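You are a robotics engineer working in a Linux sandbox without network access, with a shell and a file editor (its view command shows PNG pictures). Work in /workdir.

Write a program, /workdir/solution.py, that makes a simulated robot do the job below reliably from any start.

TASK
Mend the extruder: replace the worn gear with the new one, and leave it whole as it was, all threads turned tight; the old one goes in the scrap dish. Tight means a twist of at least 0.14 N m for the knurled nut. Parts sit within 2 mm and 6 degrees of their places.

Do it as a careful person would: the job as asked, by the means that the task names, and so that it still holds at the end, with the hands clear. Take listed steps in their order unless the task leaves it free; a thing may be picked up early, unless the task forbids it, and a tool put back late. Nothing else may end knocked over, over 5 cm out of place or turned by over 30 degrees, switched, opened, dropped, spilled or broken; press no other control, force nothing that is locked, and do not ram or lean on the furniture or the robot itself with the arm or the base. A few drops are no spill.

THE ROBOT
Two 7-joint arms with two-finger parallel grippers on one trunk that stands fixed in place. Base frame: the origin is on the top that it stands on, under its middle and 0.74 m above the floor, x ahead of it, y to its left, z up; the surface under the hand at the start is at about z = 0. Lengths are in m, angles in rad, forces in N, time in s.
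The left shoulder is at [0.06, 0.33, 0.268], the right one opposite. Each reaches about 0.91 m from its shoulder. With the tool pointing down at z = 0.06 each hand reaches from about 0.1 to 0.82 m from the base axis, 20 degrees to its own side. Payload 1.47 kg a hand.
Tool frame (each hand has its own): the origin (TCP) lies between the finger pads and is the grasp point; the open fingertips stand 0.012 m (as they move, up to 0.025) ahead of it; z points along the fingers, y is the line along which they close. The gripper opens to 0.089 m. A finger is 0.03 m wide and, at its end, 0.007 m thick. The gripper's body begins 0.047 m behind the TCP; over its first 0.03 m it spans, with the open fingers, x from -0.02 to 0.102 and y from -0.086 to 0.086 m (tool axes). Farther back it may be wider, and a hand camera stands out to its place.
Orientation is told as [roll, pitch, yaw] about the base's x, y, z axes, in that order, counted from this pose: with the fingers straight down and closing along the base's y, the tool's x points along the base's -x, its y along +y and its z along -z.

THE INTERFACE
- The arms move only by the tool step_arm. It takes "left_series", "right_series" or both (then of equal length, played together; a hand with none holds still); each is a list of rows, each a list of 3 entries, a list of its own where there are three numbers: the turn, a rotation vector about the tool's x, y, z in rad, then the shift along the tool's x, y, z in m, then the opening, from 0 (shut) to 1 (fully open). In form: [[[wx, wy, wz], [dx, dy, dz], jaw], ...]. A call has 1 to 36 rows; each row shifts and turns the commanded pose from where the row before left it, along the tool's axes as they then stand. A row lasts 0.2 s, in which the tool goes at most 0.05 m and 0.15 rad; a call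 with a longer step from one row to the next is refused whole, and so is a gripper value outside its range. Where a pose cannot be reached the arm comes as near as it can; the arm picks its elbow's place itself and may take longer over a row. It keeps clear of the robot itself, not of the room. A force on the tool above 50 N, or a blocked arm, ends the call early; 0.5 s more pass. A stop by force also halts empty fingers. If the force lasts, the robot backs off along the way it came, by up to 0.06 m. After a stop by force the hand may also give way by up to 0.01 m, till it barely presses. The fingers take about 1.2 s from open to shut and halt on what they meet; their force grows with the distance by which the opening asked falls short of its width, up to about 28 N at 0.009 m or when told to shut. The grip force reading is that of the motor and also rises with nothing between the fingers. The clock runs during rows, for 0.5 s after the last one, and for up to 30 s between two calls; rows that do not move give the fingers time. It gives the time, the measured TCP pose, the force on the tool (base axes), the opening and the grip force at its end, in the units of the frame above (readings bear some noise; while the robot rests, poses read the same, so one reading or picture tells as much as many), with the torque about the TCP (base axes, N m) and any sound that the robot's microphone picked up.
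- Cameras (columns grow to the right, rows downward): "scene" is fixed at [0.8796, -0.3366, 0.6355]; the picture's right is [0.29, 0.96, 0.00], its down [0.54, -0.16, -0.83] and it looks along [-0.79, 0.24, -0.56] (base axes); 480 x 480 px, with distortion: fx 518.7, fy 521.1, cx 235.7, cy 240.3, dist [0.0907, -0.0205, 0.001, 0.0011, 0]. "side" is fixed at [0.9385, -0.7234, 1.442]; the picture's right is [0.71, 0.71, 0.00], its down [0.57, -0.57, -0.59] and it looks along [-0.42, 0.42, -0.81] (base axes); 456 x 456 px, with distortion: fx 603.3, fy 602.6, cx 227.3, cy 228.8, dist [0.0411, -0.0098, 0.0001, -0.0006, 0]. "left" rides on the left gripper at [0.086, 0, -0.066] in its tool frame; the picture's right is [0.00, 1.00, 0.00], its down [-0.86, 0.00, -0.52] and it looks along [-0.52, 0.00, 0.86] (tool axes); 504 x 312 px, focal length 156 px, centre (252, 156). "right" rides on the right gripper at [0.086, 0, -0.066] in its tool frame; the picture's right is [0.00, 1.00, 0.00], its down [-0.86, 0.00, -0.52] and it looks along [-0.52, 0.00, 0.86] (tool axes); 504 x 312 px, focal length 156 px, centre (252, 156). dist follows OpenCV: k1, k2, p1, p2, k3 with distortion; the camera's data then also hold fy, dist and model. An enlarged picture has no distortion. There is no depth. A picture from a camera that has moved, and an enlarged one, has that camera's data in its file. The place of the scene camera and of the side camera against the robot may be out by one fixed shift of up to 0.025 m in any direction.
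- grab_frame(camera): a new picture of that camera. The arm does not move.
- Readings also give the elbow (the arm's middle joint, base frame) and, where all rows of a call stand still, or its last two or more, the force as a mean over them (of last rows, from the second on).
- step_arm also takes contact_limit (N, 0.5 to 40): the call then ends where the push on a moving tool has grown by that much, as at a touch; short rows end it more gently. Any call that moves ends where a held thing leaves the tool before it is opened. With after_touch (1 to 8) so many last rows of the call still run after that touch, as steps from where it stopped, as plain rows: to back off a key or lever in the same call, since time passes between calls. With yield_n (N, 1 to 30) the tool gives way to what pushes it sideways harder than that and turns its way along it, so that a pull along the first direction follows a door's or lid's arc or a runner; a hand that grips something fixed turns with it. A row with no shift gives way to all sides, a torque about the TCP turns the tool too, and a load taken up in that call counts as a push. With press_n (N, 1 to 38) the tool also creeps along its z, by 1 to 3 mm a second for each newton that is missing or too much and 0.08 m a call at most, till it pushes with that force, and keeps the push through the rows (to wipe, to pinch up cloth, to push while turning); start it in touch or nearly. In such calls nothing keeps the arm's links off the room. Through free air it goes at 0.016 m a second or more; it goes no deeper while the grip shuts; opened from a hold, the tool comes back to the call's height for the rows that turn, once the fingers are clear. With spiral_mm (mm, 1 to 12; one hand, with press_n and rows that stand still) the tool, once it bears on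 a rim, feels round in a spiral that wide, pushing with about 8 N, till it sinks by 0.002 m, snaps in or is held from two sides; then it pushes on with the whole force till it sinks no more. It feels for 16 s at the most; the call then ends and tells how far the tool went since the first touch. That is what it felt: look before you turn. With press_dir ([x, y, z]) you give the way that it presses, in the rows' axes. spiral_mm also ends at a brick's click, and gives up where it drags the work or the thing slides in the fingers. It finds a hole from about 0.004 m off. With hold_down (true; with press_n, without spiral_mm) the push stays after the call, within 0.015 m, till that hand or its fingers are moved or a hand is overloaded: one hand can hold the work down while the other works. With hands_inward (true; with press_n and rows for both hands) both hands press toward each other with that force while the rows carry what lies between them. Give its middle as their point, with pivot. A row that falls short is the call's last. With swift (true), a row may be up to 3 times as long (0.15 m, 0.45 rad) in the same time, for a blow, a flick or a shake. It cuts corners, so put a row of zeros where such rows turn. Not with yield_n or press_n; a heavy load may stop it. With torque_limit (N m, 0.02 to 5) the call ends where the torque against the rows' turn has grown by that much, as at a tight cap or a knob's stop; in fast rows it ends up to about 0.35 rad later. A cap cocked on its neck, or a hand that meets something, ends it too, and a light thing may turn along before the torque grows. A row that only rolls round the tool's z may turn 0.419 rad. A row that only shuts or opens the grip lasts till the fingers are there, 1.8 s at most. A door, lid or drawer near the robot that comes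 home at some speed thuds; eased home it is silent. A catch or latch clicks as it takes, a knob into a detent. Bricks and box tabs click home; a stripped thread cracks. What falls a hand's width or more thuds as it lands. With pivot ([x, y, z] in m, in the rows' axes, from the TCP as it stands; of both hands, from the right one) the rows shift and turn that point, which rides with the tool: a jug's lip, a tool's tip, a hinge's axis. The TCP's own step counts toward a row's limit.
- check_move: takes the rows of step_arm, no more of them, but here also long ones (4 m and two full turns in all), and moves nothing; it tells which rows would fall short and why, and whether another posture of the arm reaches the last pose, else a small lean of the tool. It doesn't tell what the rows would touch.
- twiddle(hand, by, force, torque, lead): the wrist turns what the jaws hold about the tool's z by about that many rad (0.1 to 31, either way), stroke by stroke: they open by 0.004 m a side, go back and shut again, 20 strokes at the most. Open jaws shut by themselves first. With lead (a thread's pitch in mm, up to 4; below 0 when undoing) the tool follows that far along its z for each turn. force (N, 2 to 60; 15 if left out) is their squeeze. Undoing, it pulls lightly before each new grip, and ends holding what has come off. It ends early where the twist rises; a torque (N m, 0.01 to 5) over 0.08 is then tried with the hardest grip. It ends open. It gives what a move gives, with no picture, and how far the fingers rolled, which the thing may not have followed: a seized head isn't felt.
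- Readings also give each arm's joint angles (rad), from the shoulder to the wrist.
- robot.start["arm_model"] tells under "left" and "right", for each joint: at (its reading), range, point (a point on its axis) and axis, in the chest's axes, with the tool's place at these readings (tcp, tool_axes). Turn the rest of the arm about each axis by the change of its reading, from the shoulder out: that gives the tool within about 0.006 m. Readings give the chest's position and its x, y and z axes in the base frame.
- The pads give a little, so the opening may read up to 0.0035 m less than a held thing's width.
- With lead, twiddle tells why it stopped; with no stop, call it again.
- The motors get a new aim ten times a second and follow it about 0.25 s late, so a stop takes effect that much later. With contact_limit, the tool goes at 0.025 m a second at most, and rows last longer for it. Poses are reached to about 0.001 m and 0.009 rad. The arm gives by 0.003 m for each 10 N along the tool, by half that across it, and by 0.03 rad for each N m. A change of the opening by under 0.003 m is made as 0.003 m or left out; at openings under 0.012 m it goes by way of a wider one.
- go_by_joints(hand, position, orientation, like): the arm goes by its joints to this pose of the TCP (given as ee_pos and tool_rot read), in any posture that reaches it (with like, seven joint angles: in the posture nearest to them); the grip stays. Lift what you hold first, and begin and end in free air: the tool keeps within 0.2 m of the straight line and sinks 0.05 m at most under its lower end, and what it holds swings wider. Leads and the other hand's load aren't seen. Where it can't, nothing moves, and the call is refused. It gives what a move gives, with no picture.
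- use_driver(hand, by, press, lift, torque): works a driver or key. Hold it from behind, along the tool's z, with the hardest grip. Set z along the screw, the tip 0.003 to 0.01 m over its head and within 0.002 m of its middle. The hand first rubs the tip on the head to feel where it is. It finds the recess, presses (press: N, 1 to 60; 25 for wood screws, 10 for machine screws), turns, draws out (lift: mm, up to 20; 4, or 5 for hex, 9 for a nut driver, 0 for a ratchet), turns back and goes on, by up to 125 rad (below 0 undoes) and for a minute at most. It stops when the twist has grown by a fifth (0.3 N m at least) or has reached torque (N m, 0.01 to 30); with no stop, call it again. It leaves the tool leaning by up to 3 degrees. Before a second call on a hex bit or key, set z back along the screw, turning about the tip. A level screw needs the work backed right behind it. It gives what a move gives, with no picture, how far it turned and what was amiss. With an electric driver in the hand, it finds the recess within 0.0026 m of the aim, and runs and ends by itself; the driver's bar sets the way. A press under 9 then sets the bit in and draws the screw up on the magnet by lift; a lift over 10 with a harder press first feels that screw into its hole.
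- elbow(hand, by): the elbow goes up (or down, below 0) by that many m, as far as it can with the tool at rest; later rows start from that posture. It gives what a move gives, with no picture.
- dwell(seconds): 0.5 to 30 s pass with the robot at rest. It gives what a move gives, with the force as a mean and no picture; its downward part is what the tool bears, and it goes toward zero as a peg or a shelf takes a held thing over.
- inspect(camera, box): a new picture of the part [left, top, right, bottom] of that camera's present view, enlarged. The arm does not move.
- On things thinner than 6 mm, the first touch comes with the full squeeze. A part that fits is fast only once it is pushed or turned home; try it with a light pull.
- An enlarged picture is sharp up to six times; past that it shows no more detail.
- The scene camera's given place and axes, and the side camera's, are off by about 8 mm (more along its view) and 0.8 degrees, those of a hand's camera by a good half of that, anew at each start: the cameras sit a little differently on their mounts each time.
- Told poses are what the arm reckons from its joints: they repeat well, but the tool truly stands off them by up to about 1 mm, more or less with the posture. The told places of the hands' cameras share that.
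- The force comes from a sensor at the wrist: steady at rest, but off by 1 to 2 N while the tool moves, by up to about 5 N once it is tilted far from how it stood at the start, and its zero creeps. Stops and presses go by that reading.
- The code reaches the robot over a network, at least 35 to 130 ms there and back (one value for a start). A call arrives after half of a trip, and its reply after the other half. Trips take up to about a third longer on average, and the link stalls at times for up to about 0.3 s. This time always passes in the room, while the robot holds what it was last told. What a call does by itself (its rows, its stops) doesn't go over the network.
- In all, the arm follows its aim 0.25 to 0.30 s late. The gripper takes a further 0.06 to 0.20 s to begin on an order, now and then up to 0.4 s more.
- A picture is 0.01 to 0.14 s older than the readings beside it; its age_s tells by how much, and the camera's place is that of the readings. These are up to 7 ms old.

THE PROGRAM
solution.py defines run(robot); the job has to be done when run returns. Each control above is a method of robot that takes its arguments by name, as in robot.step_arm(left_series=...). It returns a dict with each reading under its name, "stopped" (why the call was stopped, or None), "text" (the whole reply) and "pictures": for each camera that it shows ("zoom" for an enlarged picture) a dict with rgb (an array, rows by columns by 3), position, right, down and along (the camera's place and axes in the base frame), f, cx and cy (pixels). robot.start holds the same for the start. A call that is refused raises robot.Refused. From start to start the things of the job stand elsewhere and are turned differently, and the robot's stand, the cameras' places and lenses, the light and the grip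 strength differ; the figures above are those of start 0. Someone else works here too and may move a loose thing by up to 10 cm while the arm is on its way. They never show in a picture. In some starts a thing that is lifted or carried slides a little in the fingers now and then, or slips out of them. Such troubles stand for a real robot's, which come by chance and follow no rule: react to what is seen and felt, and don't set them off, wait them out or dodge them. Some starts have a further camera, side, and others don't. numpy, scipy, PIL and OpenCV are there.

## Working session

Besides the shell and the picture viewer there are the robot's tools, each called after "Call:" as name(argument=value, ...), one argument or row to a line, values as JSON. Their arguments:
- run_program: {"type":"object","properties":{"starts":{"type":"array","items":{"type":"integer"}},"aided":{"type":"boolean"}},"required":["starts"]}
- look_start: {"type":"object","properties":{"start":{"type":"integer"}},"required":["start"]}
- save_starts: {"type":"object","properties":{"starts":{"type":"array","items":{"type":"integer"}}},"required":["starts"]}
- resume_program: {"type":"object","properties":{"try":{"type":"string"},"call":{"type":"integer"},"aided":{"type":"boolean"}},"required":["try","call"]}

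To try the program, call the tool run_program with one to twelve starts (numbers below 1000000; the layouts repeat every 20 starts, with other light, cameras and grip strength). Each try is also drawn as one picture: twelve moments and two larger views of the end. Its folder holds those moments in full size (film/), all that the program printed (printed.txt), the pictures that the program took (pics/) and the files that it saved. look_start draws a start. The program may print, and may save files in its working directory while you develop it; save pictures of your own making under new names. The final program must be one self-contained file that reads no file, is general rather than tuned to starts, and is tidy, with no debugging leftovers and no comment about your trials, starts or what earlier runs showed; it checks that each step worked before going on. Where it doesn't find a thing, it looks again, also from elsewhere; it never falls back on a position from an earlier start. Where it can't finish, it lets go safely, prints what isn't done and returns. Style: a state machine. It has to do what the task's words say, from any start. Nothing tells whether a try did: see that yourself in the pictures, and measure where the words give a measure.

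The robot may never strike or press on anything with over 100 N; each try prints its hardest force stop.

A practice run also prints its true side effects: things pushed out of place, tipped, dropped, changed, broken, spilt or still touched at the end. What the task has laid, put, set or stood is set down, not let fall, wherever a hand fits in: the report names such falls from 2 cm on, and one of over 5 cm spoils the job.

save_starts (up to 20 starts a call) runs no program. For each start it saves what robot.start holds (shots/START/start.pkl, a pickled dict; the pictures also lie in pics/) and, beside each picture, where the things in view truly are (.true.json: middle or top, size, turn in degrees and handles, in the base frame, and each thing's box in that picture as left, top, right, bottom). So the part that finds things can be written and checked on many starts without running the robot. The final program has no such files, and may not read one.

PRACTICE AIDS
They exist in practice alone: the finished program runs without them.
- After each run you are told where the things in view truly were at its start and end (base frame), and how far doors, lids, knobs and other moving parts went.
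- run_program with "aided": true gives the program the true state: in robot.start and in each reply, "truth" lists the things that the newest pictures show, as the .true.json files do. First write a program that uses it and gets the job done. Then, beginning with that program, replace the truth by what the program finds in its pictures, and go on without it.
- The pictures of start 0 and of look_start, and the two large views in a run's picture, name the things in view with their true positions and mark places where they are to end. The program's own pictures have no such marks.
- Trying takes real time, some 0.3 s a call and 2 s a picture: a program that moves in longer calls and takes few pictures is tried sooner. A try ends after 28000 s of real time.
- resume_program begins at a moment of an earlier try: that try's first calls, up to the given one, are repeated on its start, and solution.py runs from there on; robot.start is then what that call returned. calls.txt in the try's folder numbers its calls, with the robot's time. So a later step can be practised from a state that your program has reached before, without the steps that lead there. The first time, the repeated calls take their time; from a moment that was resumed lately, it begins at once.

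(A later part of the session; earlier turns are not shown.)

```bash
cd /workdir; cat src/c_vision.py src/d_hand.py
```

```text
# ---------------------------------------------------------------- fitting edges to pictures

def sample(image, uv, how=cv2.INTER_LINEAR):
    uv = uv.astype(np.float32)
    return cv2.remap(image, uv[..., 0], uv[..., 1], how)


class View:
    """A picture with its camera; mount is the correction of the camera's told pose."""

    def __init__(self, picture, mount=np.eye(4)):
        self.rgb = picture['rgb'].astype(np.float32)
        self.tone = np.sqrt(self.rgb + 10) / 12
        self.size = np.array(self.rgb.shape[1::-1])
        self.f = picture['f']
        self.centre = np.array([picture['cx'], picture['cy']]) - 0.5
        u, _, v = np.linalg.svd(np.stack([picture['right'], picture['down'], picture['along']], 1))
        self.told = pose(picture['position'], R=u @ v)
        self.flows = {}
        self.correct(mount)

    def correct(self, mount):
        camera = self.told @ mount
        self.axes, self.eye = camera[:3, :3], place(camera)

    def project(self, points):
        q = (points - self.eye) @ self.axes
        return self.centre + self.f * q[..., :2] / np.maximum(q[..., 2:], MM)

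    def ray(self, uv):
        q = (np.asarray(uv) - self.centre) / self.f
        return np.concatenate([q, np.ones_like(q[..., :1])], -1) @ self.axes.T

    def onto(self, uv, z):
        ray = self.ray(uv)
        return self.eye + ray * (z - self.eye[2]) / np.minimum(ray[..., 2:], -1e-3)

    def scale(self, point):
        """Pixels to the metre at that point."""
        return self.f / max((point - self.eye) @ self.axes[:, 2], MM)

    def flow(self, blur):
        """The direction of the edges as a double-angle vector, near length 1 on a clear edge."""
        blur = round(blur * 2) / 2
        if blur not in self.flows:
            smooth = cv2.GaussianBlur(self.tone, (0, 0), blur)
            gx, gy = (cv2.Sobel(smooth, -1, *order, scale=1 / 8) for order in ((1, 0), (0, 1)))
            xx, yy, xy = (gx * gx).sum(2), (gy * gy).sum(2), (gx * gy).sum(2)
            self.flows[blur] = np.dstack([xx - yy, 2 * xy]) / (xx + yy + (0.02 / blur) ** 2)[..., None]
        return self.flows[blur]

    def outline(self, model, T):
        """The model's points in the room, their pixels and their normals in the picture."""
        points, along = model(apply(inverse(T), self.eye))
        points, along = apply(T, points), along @ T[:3, :3].T
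        uv = self.project(points)
        return points, uv, unit((self.project(points + 0.1 * MM * along) - uv)[:, ::-1] * (1, -1))

    def match(self, model, T, reach):
        """Looks across each of the model's edges, reach pixels either way, for an edge that runs alike."""
        points, uv, normal = self.outline(model, T)
        steps = np.arange(-reach - 2.5, reach + 2.6, 0.5)
        profile = sample(self.tone, uv[:, None] + steps[:, None] * normal[:, None], cv2.INTER_CUBIC)
        slope = length(ndimage.gaussian_filter1d(profile, 1.2, axis=1, order=1, mode='nearest'))[:, 4:-4]
        steps = steps[5:-5]
        peaks = slope[:, 1:-1] * (slope[:, 1:-1] >= np.maximum(slope[:, :-2], slope[:, 2:]))
        k, i = (peaks * np.exp(-0.5 * (steps / reach) ** 2)).argmax(1), np.arange(len(uv))
        a, b, c = slope[i, k], slope[i, k + 1], slope[i, k + 2]
        found = uv + normal * (steps[k] + 0.25 * (a - c) / np.minimum(a - 2 * b + c, -1e-6))[:, None]
        alike = (sample(self.flow(1), found[None])[0] * doubled(normal)).sum(1) > 0.1
        ok = (peaks[i, k] > 0.006) & alike & ((uv > 3) & (uv < self.size - 4)).all(1)
        return Match(self, apply(inverse(T), points[ok]), found[ok], normal[ok], len(uv))


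class Match(namedtuple('Match', 'view points found normal sought')):
    def misfit(self, T):
        """The misfit in pixels, its slope with a shift of each point, and the points in the room."""
        view, points = self.view, apply(T, self.points)
        uv = view.project(points)
        inward = -(self.normal * (uv - view.centre)).sum(1) / view.f
        depth = (points - view.eye) @ view.axes[:, 2]
        slope = np.c_[self.normal, inward] @ view.axes.T * (view.f / depth)[:, None]
        return ((uv - self.found) * self.normal).sum(1), slope, points


Fit = namedtuple('Fit', 'quality pose')


def doubled(normal):
    return np.stack([normal[:, 0] ** 2 - normal[:, 1] ** 2, 2 * normal[:, 0] * normal[:, 1]], 1)


def nudged(T, step):
    """Shifts a pose and turns it about its own origin."""
    return pose(place(T) + step[:3], R=rotvec(step[3:]) @ T[:3, :3])


def solve(slopes, misfit, tolerance, stiffness=0.0, strain=0.0):
    """One robust least-squares step, held back by springs of that stiffness."""
    weighted = slopes.T / (1 + (misfit / tolerance) ** 2)
    springs = np.eye(slopes.shape[1]) * stiffness
    return -np.linalg.solve(weighted @ slopes + springs, weighted @ misfit + stiffness * strain)


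def quality(views, model, T):
    """The share of the model's edges that the pictures show just there."""
    matches = [view.match(model, T, 1.5) for view in views]
    return sum((abs(m.misfit(T)[0]) < 0.8).sum() for m in matches) / sum(m.sought for m in matches)


def refine(views, model, T, play, axes=np.eye(3), reaches=(4, 2.5, 1.5)):
    """Fits a pose to the edges near it; play says how far it may shift along and turn about the axes."""
    basis = np.kron(np.eye(2), axes) * play
    moved = np.zeros(6)
    for reach in reaches:
        matches = [view.match(model, T, reach) for view in views]
        for _ in range(3):
            misfit, slope, points = join(*(m.misfit(T) for m in matches))
            slopes = np.c_[slope, np.cross(points - place(T), slope)] @ basis
            step = solve(slopes, misfit, reach / 3, 2.0, moved)
            T, moved = nudged(T, basis @ step), moved + step
    return Fit(quality(views, model, T), T)


def search(views, model, guesses, shifts, step, keep=3):
    """Tries every guess at every shift; gives the best poses that differ."""
    flows = [view.flow(max(1, 0.5 * step * view.scale(place(guesses[0])))) for view in views]
    found = []
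    for T in guesses:
        score = np.zeros(len(shifts))
        for view, flow in zip(views, flows):
            points, _, normal = view.outline(model, T)
            score += (sample(flow, view.project(points + shifts[:, None])) * doubled(normal)).sum(2).mean(1)
        for _ in range(keep):
            top = score.argmax()
            found.append(Fit(score[top] / len(views), pose(shifts[top]) @ T))
            score[length(shifts - shifts[top]) < 3 * step] = -np.inf
    return sorted(found, key=lambda fit: -fit.quality)[:keep]


def grid(*spans):
    """All sums of steps along (direction, half range, step)."""
    shifts = np.zeros((1, 3))
    for direction, half, step in spans:
        count = round(half / step)
        shifts = (shifts[:, None] + np.outer(np.arange(-count, count + 1) * step, direction)).reshape(-1, 3)
    return shifts


def best(fits):
    return max(fits, key=lambda fit: fit.quality)


# ---------------------------------------------------------------- the hand

FLIP = pose(R=np.diag([-1.0, 1.0, -1.0]))
FULL_OPENING, FINGER_CORNER = 0.0887, np.array([0.015, 0, 0.0245])
HAND_LENGTH, WRIST_LIMIT = 0.25, 2.45


class Trouble(Exception):
    """A step has not worked; the text says what was seen or felt."""


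class Lost(Exception):
    """A thing has been looked for everywhere in vain."""


def pointing_down(at, yaw, pitch=0.0):
    return pose(at, R=rotvec(UP * yaw) @ rotvec(Y * pitch)) @ FLIP


def raised(T, by):
    return pose(UP * by) @ T


def clearance(tool, opening, points):
    """How far the pads, the fingers, their links and the body with the camera keep off the points."""
    x, y, z = apply(inverse(tool), points).T[:, :, None]
    middle_x, half_x, half_y, front = np.array([(0, 0.016, opening / 2 + 0.009, 0.026),
                                                (0, 0.016, opening / 2 + 0.017, 0.008),
                                                (0, 0.022, opening / 2 + 0.04, -0.012),
                                                (0.05, 0.072, 0.086, -0.045)]).T
    return np.maximum(np.maximum(abs(x - middle_x) - half_x, abs(y) - half_y), z - front).min()


def steps_through(poses):
    steps = [inverse(a) @ b for a, b in zip(poses, poses[1:])]
    return [(turn_of(step), place(step)) for step in steps]


class Hand:
    """An arm; camera is the told pose of its camera on the tool, and mount the correction of that."""

    def __init__(self, robot, side):
        self.robot, self.side = robot, side
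        self.sign = 1 if side == 'left' else -1
        self.shoulder, self.other_shoulder = (np.array([0.06, y * self.sign, 0.268]) for y in (0.33, -0.33))
        self.read(robot.start)
        self.lens = View(robot.grab_frame(camera=side)['pictures'][side])
        self.camera, self.mount = inverse(self.tool) @ self.lens.told, np.eye(4)
        self.opening = min(self.width, FULL_OPENING)

    def read(self, reply):
        def reading(name):
            return np.array(reply[f'{self.side}_{name}'], float)
        self.tool = pose(reading('ee_pos'), R=Rotation.from_euler('xyz', reading('tool_rot')).as_matrix()) @ FLIP
        self.force = reading('contact_force')
        self.width = float(reading('grip_width'))
        self.joints = reading('joint angles')
        self.wrist = self.joints[6] * self.sign
        self.stopped = reply.get('stopped')
        return reply

    def series(self, steps):
        rows = [[turn.tolist(), shift.tolist(), self.opening / FULL_OPENING] for turn, shift in steps]
        return {f'{self.side}_series': rows}

    def play(self, steps, **options):
        """Plays (turn, shift) steps and tells whether all ran. Only a call with a limit may end early."""
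        for first in range(0, len(steps), 36):
            self.read(self.robot.step_arm(**self.series(steps[first:first + 36]), **options))
            if self.stopped and not options:
                raise Trouble(self.stopped)
            if self.stopped:
                return False
        return True

    def follow(self, poses, **options):
        return self.play(steps_through(poses), **options)

    def move(self, goal, step=0.04, **options):
        """Goes straight to a pose that is near in its turn."""
        shift, turn = place(goal) - place(self.tool), turn_of(goal @ inverse(self.tool))
        count = int(max(length(shift) / step, length(turn) / 0.14)) + 1
        return self.follow([nudged(self.tool, np.r_[shift, turn] * i / count) for i in range(count + 1)], **options)

    def is_at(self, goal):
        return length(place(goal) - place(self.tool)) < 4 * MM and length(turn_of(goal @ inverse(self.tool))) < 0.06

    def rise(self, by, step=0.04, **options):
        return self.move(raised(self.tool, by), step, **options)

    def bearing(self, at):
        return np.arctan2(at[..., 1] - self.shoulder[1], at[..., 0] - self.shoulder[0])

    def wrist_for(self, at, yaw):
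        """About how the wrist stands when the hand is at that place with that yaw."""
        return wrap(yaw - self.bearing(at) - np.pi)

    def yaw_for(self, at, wrist):
        return self.bearing(at) + np.pi + wrist

    def travel(self, goal):
        """Goes to a pose in an arc about the shoulder, turning the way round that the wrist allows."""
        def polar(T, wrist):
            at = place(T)
            lean = turn_of(inverse(pointing_down(ZERO, self.yaw_for(at, wrist))) @ T)
            return np.r_[self.bearing(at), length(flat(at - self.shoulder)), at[2], wrist, lean]

        def tool(bearing, reach, z, wrist, *lean):
            at = flat(self.shoulder) + reach * radial(bearing) + UP * z
            return pointing_down(at, self.yaw_for(at, wrist)) @ pose(R=rotvec(lean))
        now = self.wrist + wrap(self.wrist_for(place(self.tool), heading(self.tool)) - self.wrist)
        a, b = polar(self.tool, now), polar(goal, self.wrist_for(place(goal), heading(goal)))
        bearing, reach, z, wrist, *lean = b - a
        far, turn = length([bearing * max(a[1], b[1]), reach, z]), abs(bearing + wrist) + length(lean)
        self.follow([tool(*way) for way in np.linspace(a, b, int(max(far / 0.04, turn / 0.14)) + 2)])

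    def spin(self, by, lead=0.0, step=0.41, **options):
        """Rolls about the tool's axis, anticlockwise from above, and rises by lead with each turn."""
        count = int(abs(by) / step) + 1
        return self.play([(-UP * by / count, -UP * lead * by / count / TURN)] * count, **options)

    def could_play(self, steps):
        return 'fall short' not in self.robot.check_move(**self.series(steps))['text']

    def free_turn(self, wrist):
        """The roll toward that angle of the wrist, as far as the rest of the robot leaves room for it."""
        for by in (wrist - self.wrist) * np.linspace(1, 0.15, 7):
            if self.could_play([(-UP * (by + 0.15 * np.sign(by)) / 6, ZERO)] * 6):
                return by
        return 0.0

    def unwind(self):
        """Takes the arm back to its usual posture, high over the table, if its shoulder has wound up."""
        if abs(self.joints[2]) < 1.4:
            return False
        self.rise(0.28 - self.tool[2, 3])
        usual = self.joints * (1, 0, 0, 1, 0, 1, 1) + np.eye(7)[0] * self.joints[2]
        orientation = Rotation.from_matrix((self.tool @ FLIP)[:3, :3]).as_euler('xyz')
        with suppress(self.robot.Refused):
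            self.read(self.robot.go_by_joints(hand=self.side, position=place(self.tool).tolist(),
                                              orientation=orientation.tolist(), like=usual.tolist()))
        return True

    def grip(self, opening):
        self.opening = opening
        self.play([(ZERO, ZERO)])

    def look(self, points=None):
        """A picture, enlarged on the points if there are any. The camera's place also tells the tool's."""
        if points is None:
            picture = self.robot.grab_frame(camera=self.side)['pictures'][self.side]
        else:
            seen = apply(inverse(self.tool @ self.camera @ self.mount), points)
            size = self.lens.size
            uv = size / 2 + self.lens.f * seen[:, :2] / np.maximum(seen[:, 2:], MM)
            half = np.clip((np.ptp(uv, axis=0) / size).max(), 1 / 6, 1) * size / 2
            middle = np.clip((uv.min(0) + uv.max(0)) / 2, half, size - half)
            window = [int(round(x)) for x in np.r_[middle - half, middle + half]]
            picture = self.robot.inspect(camera=self.side, box=window)['pictures']['zoom']
        view = View(picture, self.mount)
        self.tool = view.told @ inverse(self.camera)
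        return view

    def ease_to(self, goal):
        """A small move that always ends from the same side, so that the joints' play repeats."""
        self.follow([self.tool, pose(np.array([1.5, 1.5, 2]) * MM) @ goal, goal])

    def twiddle(self, **options):
        self.read(self.robot.twiddle(hand=self.side, **options))
        self.opening = self.width
        return self.stopped or ''


def around(T, half, below=0.0, above=0.0):
    """The corners of a box round a part."""
    return apply(T, [(x, y, z) for x in (-half[0], half[0]) for y in (-half[1], half[1]) for z in (-below, above)])
```

```bash
cd /workdir; cat src/e_find.py src/f_cell.py
```

```text
# ---------------------------------------------------------------- finding parts in pictures

Kind = namedtuple('Kind', 'edges rough turns step half height width above opening wheel')
NUT = Kind(NUT_SHAPE.edges, NUT_SHAPE.rough, NUT_SHAPE.turns, 0.5 * MM, np.array([11, 11]) * MM,
           NUT_HEIGHT, width=22 * MM, above=15 * MM, opening=34 * MM, wheel=NUT_SHAPE)
GEAR = Kind(GEAR_SHAPE.edges, GEAR_SHAPE.rough, GEAR_SHAPE.turns, 0.5 * MM, np.array([18, 18]) * MM,
            GEAR_HEIGHT, width=34.3 * MM, above=18 * MM, opening=46 * MM, wheel=GEAR_SHAPE)
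COVER = Kind(cover_edges, cover_edges, np.arange(-3, 4) * 0.03, MM, COVER_HALF,
             COVER_HEIGHT, width=46 * MM, above=17 * MM, opening=60 * MM, wheel=None)
FRAME = Kind(frame_edges, frame_edges, np.arange(-3, 4) * 0.03, MM, np.array([53, 23]) * MM,
             83.7 * MM, width=None, above=None, opening=None, wheel=None)

SEEN, CLEARLY_SEEN = 0.58, 0.75
FREE = np.array([5 * MM] * 3 + [0.2] * 3)
STANDING = np.array([5 * MM, 5 * MM, 0, 0, 0, 0.2])
DISH_SIZE, DISH_RIM = 75 * MM, 25 * MM
LEANING = np.radians(38)
TILTS = ((np.pi, 1), (LEANING, 12), (0.33, 6), (1.1, 18), (np.pi / 2, 24), (2.04, 18), (2.45, 12), (2.8, 6))


def middle(kind, T):
    """The middle of a nut's or gear's disc, or of another part's top."""
    return apply(T, -UP * kind.wheel.thickness / 2) if kind.wheel else place(T)


def foot(kind, T):
    """The point under the part's middle at the height of its lowest point."""
    lowest = apply(T, kind.wheel.hull)[:, 2].min() if kind.wheel else T[2, 3] - kind.height
    return flat(middle(kind, T)) + UP * lowest


def crown(kind, T):
    """The point over the part's middle at the height of its highest point."""
    highest = apply(T, kind.wheel.hull)[:, 2].max() if kind.wheel else T[2, 3]
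    return flat(middle(kind, T)) + UP * highest


def standing(kind, T, at):
    """The pose shifted so that the part rests on that point."""
    return pose(at - foot(kind, T)) @ T


def rests(kind, at, tilts=TILTS):
    """The ways in which a part can lie at that point; tilts are angles, each with its number of directions."""
    if kind.wheel:
        turns = [ZERO, *np.concatenate([ring(0, angle, count)[0] for angle, count in tilts])]
    else:
        turns = np.outer(np.arange(0, TURN if kind is FRAME else np.pi, 0.15), UP)
    return [standing(kind, pose(R=rotvec(turn)), at) for turn in turns]


def has_fallen(T):
    return tilt(T) > LEANING + 0.2


def pin_down(view, kind, guess, span=2 * MM, depth=4 * MM, leans=(ZERO,), play=FREE):
    """The part's exact pose, from a guess that is good to within span."""
    guesses = [nudged(guess, np.r_[0, 0, 0, lean]) @ pose(yaw=turn) for lean in leans for turn in kind.turns]
    shifts = grid((view.axes[:, 0], span, kind.step), (view.axes[:, 1], span, kind.step),
                  (unit(place(guess) - view.eye), depth, 4 * kind.step))
    if not play[2]:
        shifts = grid((X, span, kind.step), (Y, span, kind.step))
    return best(refine([view], kind.edges, fit.pose, play, reaches=(3, 2, 1.5))
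                for fit in search([view], kind.edges, guesses, shifts, kind.step))


def detect(view, kind, guesses, span, depth=4 * MM):
    """The part's exact pose, from rough guesses at how and where it lies, the likeliest first."""
    step = 1.5 * MM
    shifts = grid((X, span, step), (Y, span, step))
    rough = search([view], kind.rough, guesses, shifts, step, keep=4)
    plain = search([view], kind.rough, guesses[:1], shifts, step, keep=2) if len(guesses) > 1 else []
    fit = best(pin_down(view, kind, guess.pose, depth=depth) for guess in rough + plain)
    if fit.quality < CLEARLY_SEEN:
        leans = grid((X, 0.12, 0.12), (Y, 0.12, 0.12))
        fit = best([fit] + [pin_down(view, kind, guess.pose, 1.5 * MM, depth, leans) for guess in rough[:2]])
    return fit


def either_way_up(view, kind, fit):
    """The better of a nut's or gear's fit and the one with its hub on the disc's other face."""
    if not kind.wheel:
        return fit
    other = pin_down(view, kind, fit.pose @ pose(-UP * kind.wheel.thickness, R=rotvec(X * np.pi)), MM, 0)
    return other if other.quality > fit.quality + 0.02 else fit


def triangulate(views, kind, at):
    """The pose of a nut or gear that lies any way up at about that point; one of the views may miss it."""
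    step, fits = 1.5 * MM, []
    shifts = grid((X, 0.015, step), (Y, 0.015, step), (UP, 9 * MM, 3 * MM)) + UP * 9 * MM
    for tilts in TILTS:
        for guess in search(views, kind.rough, rests(kind, at, [tilts]), shifts, step, keep=2):
            T = best(refine(views, kind.edges, guess.pose @ pose(yaw=turn), FREE) for turn in kind.turns).pose
            fits.append(Fit(np.median([pin_down(view, kind, T).quality for view in views]), T))
    return best(fits)


def lumps(view, near, radius):
    """The places round a point where edges crowd within that radius and hardly any lie about it."""
    step = 2 * MM
    cells = (grid((X, 0.1, step), (Y, 0.1, step)) + near).reshape(101, 101, 3)
    out = length(cells[20:-20, 20:-20] - near) / radius
    inner, outer = out < 1.1, (out > 1.5) & (out < 2.1)
    busy = length(sample(view.flow(1), view.project(cells)))
    score = cv2.filter2D(busy, -1, inner / inner.sum() - 1.5 * outer / outer.sum())
    peaks = (score == ndimage.maximum_filter(score, 15)) & (score > 0.33)
    return cells[peaks][np.argsort(-score[peaks])]


def colour_masks(view):
    """Where the picture is the cover's red, the dish's green and the board's blue."""
    rgb = cv2.GaussianBlur(view.rgb, (0, 0), 0.8) + 8
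    greyish = rgb[(rgb.max(2) < 1.35 * rgb.min(2)) & (rgb.min(2) > 50) & (rgb.max(2) < 250)]
    cast = np.median(greyish / greyish.mean(1, keepdims=True), axis=0) if len(greyish) else 1
    r, g, b = np.moveaxis(rgb / cast, 2, 0)
    return {'red': (r > 1.6 * g) & (g - b < 0.2 * (r - g)),
            'green': (g > 1.18 * r) & (g > 1.18 * b),
            'blue': (b > 1.25 * r) & (b > 1.08 * g)}


def patch(view, colour, z, size):
    """The patch of that colour, at height z, that is most like a rectangle of that size."""
    fits = [Fit(0, None)]
    mask = colour_masks(view)[colour].astype(np.uint8)
    for contour in cv2.findContours(mask, cv2.RETR_EXTERNAL, cv2.CHAIN_APPROX_NONE)[0]:
        if len(contour) < 12:
            continue
        centre, sides, angle = cv2.minAreaRect(view.onto(contour[:, 0], z)[:, :2].astype(np.float32))
        ratios = (np.sort(sides)[::-1] + MM) / size
        if np.hypot(*centre) < 0.75 and centre[0] > 0.05:
            yaw = np.radians(angle + 90 * (sides[1] > sides[0]))
            fits.append(Fit(np.minimum(ratios, 1 / ratios).prod(), pose((*centre, z), yaw)))
    return best(fits)


def sight(views, colour, z, size):
    """The rough pose of a coloured thing from the view that shows it best, or None."""
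    fit = best(patch(view, colour, z, size) for view in views)
    return fit.pose if fit.quality > 0.5 else None


def is_warm(view, kind, T):
    """Whether the part's top is red or tan rather than white or grey."""
    points = apply(T, ring(-UP * 3 * MM, 0.75 * kind.half[1], 24)[0])
    r, _, b = np.median(sample(view.rgb, view.project(points)[None])[0], axis=0)
    return r > 1.4 * b


def calibrate(views, fits):
    """The camera's mount and the cover's pose that explain all views, with the misfit left in pixels."""
    mount, T = np.eye(4), fits[0].pose
    matches = [view.match(cover_edges, fit.pose, 1.5) for view, fit in zip(views, fits)]
    for tolerance in (100, 100, 10, 2, 1, 1):
        rows = []
        for m in matches:
            m.view.correct(mount)
            misfit, slope, points = m.misfit(T)
            axes, eye = m.view.axes, m.view.eye
            rows.append((np.c_[slope, np.cross(points - place(T), slope),
                               -slope @ axes, -np.cross(points - eye, slope) @ axes], misfit))
        slopes, misfit = join(*rows)
        step = solve(slopes, misfit, tolerance, 1.0)
        T, mount = nudged(T, step[:6]), mount @ nudged(np.eye(4), step[6:])
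    return mount, T, max(np.median(abs(misfit)) for _, misfit in rows)


# ---------------------------------------------------------------- looking for, taking and placing things

CLEAR = 0.145
NEAREST, FARTHEST = 0.36, 0.67
CELL = 5 * MM
SEATED = 1.5 * MM
LEANED_IN, LAID_BACK = -0.2, 1.2
AIMS = [*ring(0, 0.8 * MM, 6)[0], *ring(0, 1.7 * MM, 10)[0]]


class Thing:
    """A part; seen and seen_held are the shares of its edges that must show on the table and in the fingers."""

    def __init__(self, name, kind, warm=None, seen=SEEN, seen_held=SEEN):
        self.name, self.kind, self.warm, self.seen, self.seen_held = name, kind, warm, seen, seen_held
        self.aims = cycle(AIMS)
        self.pose = None
        self.yaw = None
        self.bad_yaws = []
        self.strayed = self.raked = False


class Bench:
    """The working hand with what it knows about the things on the table."""

    def __init__(self, hand, extruder, board, dish):
        self.hand, self.board, self.dish = hand, board, dish
        self.frame = Thing('extruder', FRAME, seen=0.45)
        self.cover = Thing('cover', COVER, warm=True)
        self.nuts = [Thing('nut', NUT), Thing('nut', NUT)]
        self.old_gear = Thing('worn gear', GEAR, warm=True, seen_held=0.45)
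        self.new_gear = Thing('new gear', GEAR, warm=False)
        self.frame.pose = extruder
        self.table = 0.0
        self.room = self.inland = None
        self.bad_spots = []
        self.held = self.grip = None

    # ---- moving

    def go(self, goal):
        """Up, across and, feeling for obstacles, down."""
        hand = self.hand
        if hand.tool[2, 3] < CLEAR - 5 * MM:
            hand.rise(CLEAR - hand.tool[2, 3])
        over = raised(goal, max(0, CLEAR - goal[2, 3]))
        hand.travel(over)
        if hand.unwind():
            hand.travel(over)
        if not hand.is_at(over):
            hand.move(pose(place(over), R=hand.tool[:3, :3]))
            hand.travel(pose(place(hand.tool), R=over[:3, :3]))
            hand.travel(over)
        if goal[2, 3] < CLEAR - MM:
            if not hand.is_at(over):
                raise Trouble('the hand cannot reach the place')
            if not hand.move(goal, 0.01, contact_limit=6):
                raise Trouble('the hand met something on its way down')

    def within_reach(self, at):
        """The nearest place that suits the arm; close in and high up, its elbow would stand out behind."""
        out, nearest = flat(at - self.hand.shoulder), NEAREST + 0.4 * np.clip(at[2] - CLEAR, 0, 0.08)
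        at = at + unit(out) * (np.clip(length(out), nearest, FARTHEST) - length(out))
        for post, distance in ((self.hand.other_shoulder, 0.26), (ZERO, 0.2)):
            at = at + unit(flat(at - post)) * max(0, distance - length(flat(at - post)))
        return at

    def beyond_reach(self, at):
        return length(self.within_reach(at) - at)

    def hover(self, at, height, wrist=0.0):
        at = self.within_reach(flat(at) + UP * height)
        self.go(pointing_down(at, self.hand.yaw_for(at, wrist)))

    def obstacles(self, but):
        """Points on top of all that the hand must keep off."""
        frame = [box(np.array([x, y]) * MM, z * MM, 6 * MM)[0]
                 for x, y, z in ((53, 23, -21), (43, 27, -62), (60, 43, -75))]
        frame += [ring(np.array([-16.4, 0, -9.5]) * MM, 6 * MM, 6)[0], np.outer((-1, 1), X * STUD_X) + UP * STUD_TOP]
        robot = [ring(UP * 0.03, 0.075, 24)[0], ring(UP, 0.05, 24)[0], ring(self.hand.other_shoulder, 0.12, 48)[0]]
        points = [apply(self.frame.pose, np.concatenate(frame)), *robot]
        if self.dish is not None:
            points.append(apply(self.dish, box((DISH_SIZE / 2,) * 2, 5 * MM, 4 * MM)[0]))
        for thing in self.things(but):
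            points.append(apply(thing.pose, box(thing.kind.half, 0, 5 * MM)[0]))
        return np.concatenate(points)

    def things(self, but):
        return [thing for thing in (self.cover, self.old_gear, self.new_gear, *self.nuts)
                if thing is not but and thing.pose is not None]

    def leeway(self, tool, opening, points):
        """How far the hand keeps off the points, and its wrist inside the arm's reach."""
        wrist = apply(tool, -UP * HAND_LENGTH)
        return min(clearance(tool, opening, points), FARTHEST + 0.03 - length(flat(wrist - self.hand.shoulder)),
                   length(flat(wrist - self.hand.other_shoulder)) - 0.24)

    def easiest(self, thing, tools, opening=None, axis=UP):
        """Of these tool poses, the one with most room and least strain whose fingers close across the axis."""
        points = self.obstacles(thing)

        def merit(tool):
            yaw = heading(tool)
            wrist = abs(self.hand.wrist_for(place(tool), yaw))
            return (min(self.leeway(tool, opening or thing.kind.opening, points), 0.012) / MM
                    - 0.5 * wrist - 100 * (wrist > WRIST_LIMIT) - 100 * abs(tool[:3, 1] @ axis)
                    + 30 * min(tool[2, 0], 0) - (0 if thing.yaw is None else abs(wrap(yaw - thing.yaw)))
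                    - 8 * sum(abs(wrap(yaw - bad, np.pi)) < 0.7 for bad in thing.bad_yaws))
        return max(tools, key=merit)

    def grasp_for(self, thing):
        """The hand leans with a leaning thing, but only so far."""
        turns, lean = (0, np.pi) if thing.kind is COVER else np.arange(36) * TURN / 36, tilt(thing.pose)
        T = righted(thing.pose, lean if lean < 0.04 else max(0, lean - 0.25))
        grasps = [T @ pose(UP * thing.kind.above, turn) @ FLIP for turn in turns]
        return self.easiest(thing, grasps, axis=thing.pose[:3, 2] if lean > 0.25 else UP)

    # ---- looking

    def look_at(self, kind, T, margin):
        return self.hand.look(around(T, kind.half + margin, min(kind.height, 0.03), 5 * MM))

    def accept(self, thing, view, fit):
        """Takes the fit for the thing's pose if it is good and is not another thing's."""
        on_side = abs(fit.pose[2, 2]) < 0.5
        if fit.quality < thing.seen - 0.13 * on_side or thing.warm not in (None, is_warm(view, thing.kind, fit.pose)):
            return False
        if thing.kind is NUT and any(other.kind is NUT and length(place(other.pose) - place(fit.pose)) < 0.015
                                     for other in self.things(thing)):
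            return False
        turned = thing.kind is COVER and fit.pose[:3, 0] @ thing.pose[:3, 0] < 0
        thing.pose = fit.pose @ pose(yaw=np.pi * turned)
        return True

    def see(self, thing, span=0.012):
        """Looks from where the hand is whether the thing lies about where it was."""
        kind, view = thing.kind, self.look_at(thing.kind, thing.pose, span)
        if kind is FRAME:
            return self.accept(thing, view, pin_down(view, FRAME, thing.pose, span, play=STANDING))
        fit = pin_down(view, kind, thing.pose, 3 * MM)
        if fit.quality < CLEARLY_SEEN:
            level = pose(place(thing.pose), heading(thing.pose))
< truncated lines 312-418 >
...es for each cell of the table how far it is from anything else, and how far from the table's edge."""
        cells = (grid((X, 0.3, CELL), (Y, 0.5, CELL)) + (0.3, 0, self.table)).reshape(121, 201, 3)
        bare = np.zeros(cells.shape[:2], bool)
        for wrist in (-1.6, 0, 1.6):
            self.hover(place(self.frame.pose), 0.24, wrist)
            view = self.hand.look()
            tone = np.log(sample(cv2.GaussianBlur(view.rgb, (0, 0), 1), view.project(cells)) + 8)
            grey = (np.ptp(tone, axis=2) < 0.35) & (tone.min(2) > np.log(50))
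            tone -= np.median(tone[grey], axis=0)
            smooth = length(np.dstack(np.gradient(tone.mean(2)))) < 0.06
            bare |= smooth & (np.ptp(tone, axis=2) < 0.1) & (abs(tone.mean(2)) < 0.6)
        room = ndimage.distance_transform_edt(np.pad(bare, 1))[1:-1, 1:-1] * CELL
        areas = ndimage.label(room > 0.02)[0]
        beside = areas[(length(flat(cells - place(self.frame.pose))) < 0.11) & (cells[..., 0] < self.frame.pose[0, 3])]
        self.room = cells, room * np.isin(areas, beside[beside > 0])
        beyond = ndimage.distance_transform_edt(np.pad(self.room[1] == 0, ((0, 30), (0, 0)), constant_values=True))
        self.inland = ndimage.distance_transform_edt(beyond * CELL < 0.14)[:-30] * CELL - 0.12

    def room_for(self, thing):
        """The table's cells, and how far each is from anything but that thing."""
        if self.room is None:
            self.map_table()
        cells, room = self.room
        for other in self.things(thing):
            room = np.minimum(room, length(flat(cells - place(other.pose))) - length(other.kind.half))
        for spot in self.bad_spots:
            room = np.minimum(room, length(flat(cells - spot)))
        return cells, room

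    def room_at(self, thing, points):
        cells, room = self.room_for(thing)
        return ndimage.map_coordinates(room, np.moveaxis(points - cells[0, 0], -1, 0)[:2] / CELL, order=0)

    def free_spot(self, thing):
        """A bare place near the extruder, well in from the edge, with room for the thing and the fingers."""
        cells, room = self.room_for(thing)
        away, reach, beside = (length(flat(cells - point))
                               for point in (place(self.frame.pose), self.hand.shoulder, self.hand.other_shoulder))
        need = length(thing.kind.half) + 0.02
        cost = (abs(away - 0.115 - need) + 2 * outside(self.inland, 0.08) + 2 * outside(room, need + 0.025)
                + 4 * (outside(away, 0.125, 0.27) + outside(reach, 0.37, 0.59) + outside(cells[..., 0], 0.26))
                + 20 * (outside(room, need) + outside(reach, 0.3, FARTHEST) + outside(beside, 0.23)))
        return cells.reshape(-1, 3)[cost.argmin()]

    def free_lanes(self, thing):
        """Bare spots, the best first, each with a yaw at which the hand has room to lie back across the arm."""
        cells, room = self.room_for(thing)
        suits = (room > 0.035) & (length(flat(cells - self.hand.other_shoulder)) > 0.33)
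        spots = cells[::3, ::3][suits[::3, ::3]]
        wrists = np.tile((-2.2, -1.9, -1.6, -1.3, 1.3, 1.6, 1.9, 2.2), len(spots))
        spots = spots.repeat(8, axis=0)
        yaws, out = self.hand.yaw_for(spots, wrists), flat(spots - self.hand.shoulder)
        lanes = spots + np.array([0, 0.05, 0.1, 0.15])[:, None, None] * radial(yaws)
        clear = KDTree(flat(self.obstacles(thing))).query(flat(spots + 0.24 * radial(yaws) - 0.04 * unit(out)))[0]
        spare = np.minimum(self.room_at(thing, lanes).min(0) - 0.05, clear - 0.11)
        cost = (-np.minimum(spare, 0.015) + 0.01 * abs(abs(wrists) - 1.5)
                + 0.02 * abs(length(out) - 0.45) + outside(length(out), 0.37, 0.59))
        return [(spots[i], yaws[i]) for i in np.argsort(cost)[:60:6] if spare[i] > -0.02]

    def way_out(self, thing):
        """The shift that brings the thing farthest into the open; a long one has to end on the bare table."""
        at, points = foot(thing.kind, thing.pose), self.obstacles(thing)
        ways = np.concatenate([ring(0, far, 24)[0] for far in (0.015, 0.04, 0.065)])
        walls = KDTree(flat(points[points[:, 2] > at[2] + 3 * MM]))
        gaps = walls.query(flat(at) + np.linspace(0, 1, 9)[:, None, None] * ways)[0]
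        room, beyond = self.room_at(thing, at + ways), [self.beyond_reach(end) for end in at + ways]
        barred = (gaps.min(0) < np.minimum(gaps[0] - 3 * MM, 0.05)) | ((length(ways) > 0.02) & (room < 0.02))
        return ways[(np.minimum(gaps[-1], 0.07) + 2 * np.minimum(room, 0.04) - 3 * np.array(beyond) - barred).argmax()]

    # ---- handling

    def close_on(self, thing):
        self.hand.grip(0)
        if abs(self.hand.width - thing.kind.width) > 2.5 * MM:
            raise Trouble(f'the fingers closed to {self.hand.width / MM:.0f} mm, not on the {thing.name}')

    def approach(self, thing, grasp):
        hand = self.hand
        hand.grip(thing.kind.opening)
        self.go(grasp @ pose(-0.025 * UP))
        if not hand.move(grasp, 5 * MM, contact_limit=4) and length(place(hand.tool) - place(grasp)) > 1.5 * MM:
            raise Trouble(f'a finger met something beside the {thing.name}')

    def surround(self, thing, grasp):
        """Brings the open fingers round the thing and centres them on it."""
        hand, before = self.hand, place(thing.pose)
        self.approach(thing, grasp)
        if not self.see(thing, 6 * MM) or has_fallen(thing.pose):
            raise Trouble(f'the {thing.name} does not stand between the fingers')
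        grasp = pose(place(thing.pose) - before) @ grasp
        if length(place(grasp) - place(hand.tool)) > 0.7 * MM:
            hand.move(grasp, 2 * MM, contact_limit=4)

    def lift(self, thing):
        """Draws the gripped thing gently off whatever it sits on."""
        grip = inverse(self.hand.tool) @ thing.pose
        free = raised(self.hand.tool, 0.02)
        if not any(self.hand.move(free, 3 * MM, contact_limit=5) for _ in range(2)):
            raise Trouble(f'the {thing.name} does not come free')
        self.held, self.grip = thing, grip
        self.measure_grip()

    def rake_out(self, thing):
        """Drags the thing into the open under the shut fingertips."""
        hand, way, at = self.hand, self.way_out(thing), crown(thing.kind, thing.pose)
        touch = self.easiest(thing, [pointing_down(at, yaw, pitch) @ pose((x, 0, -FINGER_CORNER[2]))
                                     for yaw in np.arange(24) * TURN / 24 for pitch in (0, 0.3, -0.3, 0.6)
                                     for x in (0, 0.01, -0.01)], opening=MM)
        hand.grip(0)
        self.go(raised(touch, 0.02))
        if not hand.move(raised(touch, -0.01), 2 * MM, contact_limit=2):
            down = (hand.tool[:3, :3].T @ -UP).tolist()
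            hand.move(pose(way) @ hand.tool, 3 * MM, press_n=5 if thing.kind is COVER else 3, press_dir=down)
            thing.pose = pose(way) @ thing.pose
        hand.rise(0.03, 5 * MM)

    def take(self, thing, grasp, reach):
        """Grips and lifts the thing; a yaw of the hand that fails is shunned the next time."""
        awkward = bool(thing.bad_yaws) or self.leeway(grasp, thing.kind.opening, self.obstacles(thing)) < -2 * MM
        low = foot(thing.kind, thing.pose)[2] < self.table + 0.025
        thing.raked = thing.strayed and awkward and low and not thing.raked
        if thing.raked:
            self.rake_out(thing)
            raise Trouble(f'the {thing.name} lay hemmed in')
        thing.bad_yaws.append(heading(grasp))
        reach(thing, grasp)
        self.close_on(thing)
        thing.bad_yaws.clear()
        self.lift(thing)

    def pick(self, thing):
        if self.held is not thing:
            self.find(thing)
            self.take(thing, self.grasp_for(thing), self.surround)

    def measure_grip(self):
        """Checks that the thing is still held, and sees how it lies between the fingers."""
        hand, thing = self.hand, self.held
        if hand.width < thing.kind.width - 4 * MM:
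            raise Trouble(f'the {thing.name} has slipped out')
        view = self.look_at(thing.kind, hand.tool @ self.grip, 6 * MM)
        guess = hand.tool @ self.grip
        fit = pin_down(view, thing.kind, guess)
        if fit.quality < CLEARLY_SEEN - 0.1:
            leans = np.outer(np.arange(-5, 6) * 0.1, hand.tool[:3, 1])
            fit = best([fit, pin_down(view, thing.kind, guess, 7 * MM, 8 * MM, leans)])
        if fit.quality > thing.seen_held:
            self.grip = inverse(hand.tool) @ fit.pose
        return fit.quality > thing.seen_held

    def release(self, spare=None):
        thing, self.held = self.held, None
        thing.pose, thing.yaw = self.hand.tool @ self.grip, heading(self.hand.tool)
        self.hand.grip(thing.kind.opening if spare is None else thing.kind.width + spare)

    def tool_for(self, at, yaw):
        """The tool's pose, with that yaw, that holds the thing level with the middle of its top at that place."""
        T = pointing_down(ZERO, yaw) @ self.grip
        return pose(at, R=righted(T, min(tilt(T), 0.45))[:3, :3]) @ inverse(self.grip)

    def set_down(self, spot, yaws, spare=None):
        """Lowers the held thing till it touches, and lets go."""
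        hand, thing = self.hand, self.held
        at = spot + UP * thing.kind.height
        yaw = heading(self.easiest(thing, [self.tool_for(at, yaw) for yaw in yaws]))
        self.go(raised(self.tool_for(at, yaw), 0.035))
        self.measure_grip()
        goal = self.tool_for(at, yaw)
        for limit in (3, 6):
            if hand.move(raised(goal, -10 * MM), 3 * MM, contact_limit=limit):
                self.measure_grip()
                raise Trouble(f'nothing bears the {thing.name} there')
            if hand.tool[2, 3] < goal[2, 3] + 8 * MM:
                break
        else:
            self.room = None
            raise Trouble(f'the {thing.name} met something before it was down')
        self.release(spare)
        hand.rise(0.04, 0.01)

    def park(self, thing):
        """Stands the thing on a bare spot of the table."""
        self.pick(thing)
        self.bad_spots.append(self.free_spot(thing))
        self.set_down(self.bad_spots[-1], heading(self.hand.tool) + np.arange(24) * TURN / 24)
        self.bad_spots.pop()
        if not self.see(thing) or tilt(thing.pose) > 0.15:
            raise Trouble(f'the {thing.name} does not stand where it was put')

    def tip(self, thing):
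        """Gives a fallen nut or gear a quarter turn: takes it from above and sets it down with the hand laid back.

        One that can only be taken from the wrong side is set down as it is, where there is more room.
        """
        hand, kind, T = self.hand, thing.kind, thing.pose
        lanes, on_side = self.free_lanes(thing), T[2, 2] > -0.7
        if not lanes:
            raise Trouble(f'there is no room to turn the {thing.name} over')
        thing.yaw = np.arctan2(-T[1, 2], -T[0, 2])
        in_fingers = np.array([-7 if on_side else -5, 0, 18]) * MM
        grasp = self.easiest(thing, [pointing_down(middle(kind, T), yaw, LEANED_IN) @ pose(-in_fingers)
                                     for yaw in thing.yaw + np.arange(24) * TURN / 24], axis=T[:3, 2])
        grasp = raised(grasp, max(0, foot(kind, T)[2] + MM - apply(grasp, FINGER_CORNER)[2]))
        self.take(thing, grasp, self.approach)
        plans = [] if on_side and grasp[:3, 0] @ T[:3, 2] < 0 else [(*lane, LAID_BACK) for lane in lanes]
        for spot, yaw, pitch in plans + [(*lanes[0], LEANED_IN)]:
            down = standing(kind, pointing_down(ZERO, yaw, pitch) @ self.grip, spot) @ inverse(self.grip)
            upright, laid = (pointing_down(flat(place(down)) + UP * CLEAR, yaw, angle) for angle in (0, pitch))
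            self.go(upright)
            if hand.could_play(steps_through([hand.tool, laid, down])):
                break
        hand.move(laid)
        hand.move(raised(down, 0.012), 0.01, contact_limit=6)
        hand.move(raised(down, -2 * MM), 2 * MM, contact_limit=3)
        self.release(6 * MM)
        hand.rise(0.03, 5 * MM)
        hand.move(laid)
        hand.move(upright)
        thing.pose = standing(kind, thing.pose if abs(thing.pose[2, 2]) < 0.7 else pose(), spot)

    def aim(self, at, yaw):
        """Brings the middle of the held thing's top to that place, as the camera sees it."""
        for _ in range(3):
            self.hand.ease_to(self.tool_for(at, yaw))
            self.measure_grip()
            if length(flat(at - place(self.hand.tool @ self.grip))) < 0.45 * MM:
                return

    def height_over(self, at):
        return (self.hand.tool @ self.grip)[2, 3] - at[2]

    def thread_on(self, seat, yaw, rim, further=0, spiral=False, holds=None):
        """Feels for the pin or stud: in the middle, then in a spiral or at so many further places around it.

        The thing rides at height rim over its seat till it drops on, or holds.
        """
        hand, thing = self.hand, self.held
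        self.go(self.tool_for(seat + UP * (rim + 4 * MM), yaw))
        for offset in chain([ZERO], islice(thing.aims, further)):
            self.aim(seat + offset + UP * (rim + 1.5 * MM), yaw)
            hand.rise(rim - 4 * MM - self.height_over(seat), MM, contact_limit=3)
            if spiral and self.height_over(seat) > rim - 2 * MM:
                hand.play([(ZERO, ZERO)] * 3, press_n=8, spiral_mm=3)
            if holds() if holds else self.height_over(seat) < rim - 2 * MM:
                return
            hand.rise(rim + 3 * MM - self.height_over(seat), 2 * MM)
        raise Trouble(f'the {thing.name} does not find its way on')

    def push_home(self, seat, wiggle=0.0):
        """Slides the threaded thing down on to its seat, giving way to what pushes it aside."""
        hand = self.hand
        for attempt, limit in enumerate((4, 5, 6, 8, 8, 10)):
            hand.rise(-2 * MM - self.height_over(seat), 2 * MM, contact_limit=limit)
            self.measure_grip()
            if self.height_over(seat) < SEATED:
                return
            hand.move(pose(flat(hand.force) * 0.2 * MM) @ hand.tool @ pose(yaw=wiggle * (-1) ** (attempt // 2)))
        raise Trouble(f'the {self.held.name} sticks {self.height_over(seat) / MM:.0f} mm over its seat')

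    def recover(self):
        """Gets the hand out of trouble and up into free air, with what it still holds."""
        hand = self.hand
        if self.held is not None and hand.width < self.held.kind.width - 4 * MM:
            self.held.strayed = True
            self.release()
        if self.held is None:
            hand.grip(min(max(hand.opening, hand.width + 8 * MM), FULL_OPENING))
        if hand.tool[2, 3] < CLEAR and not hand.rise(CLEAR - hand.tool[2, 3], 5 * MM, contact_limit=8):
            if self.held is not None and hand.tool[2, 3] < CLEAR - 0.02:
                self.release()
            hand.rise(CLEAR - hand.tool[2, 3], 5 * MM, contact_limit=15)
```

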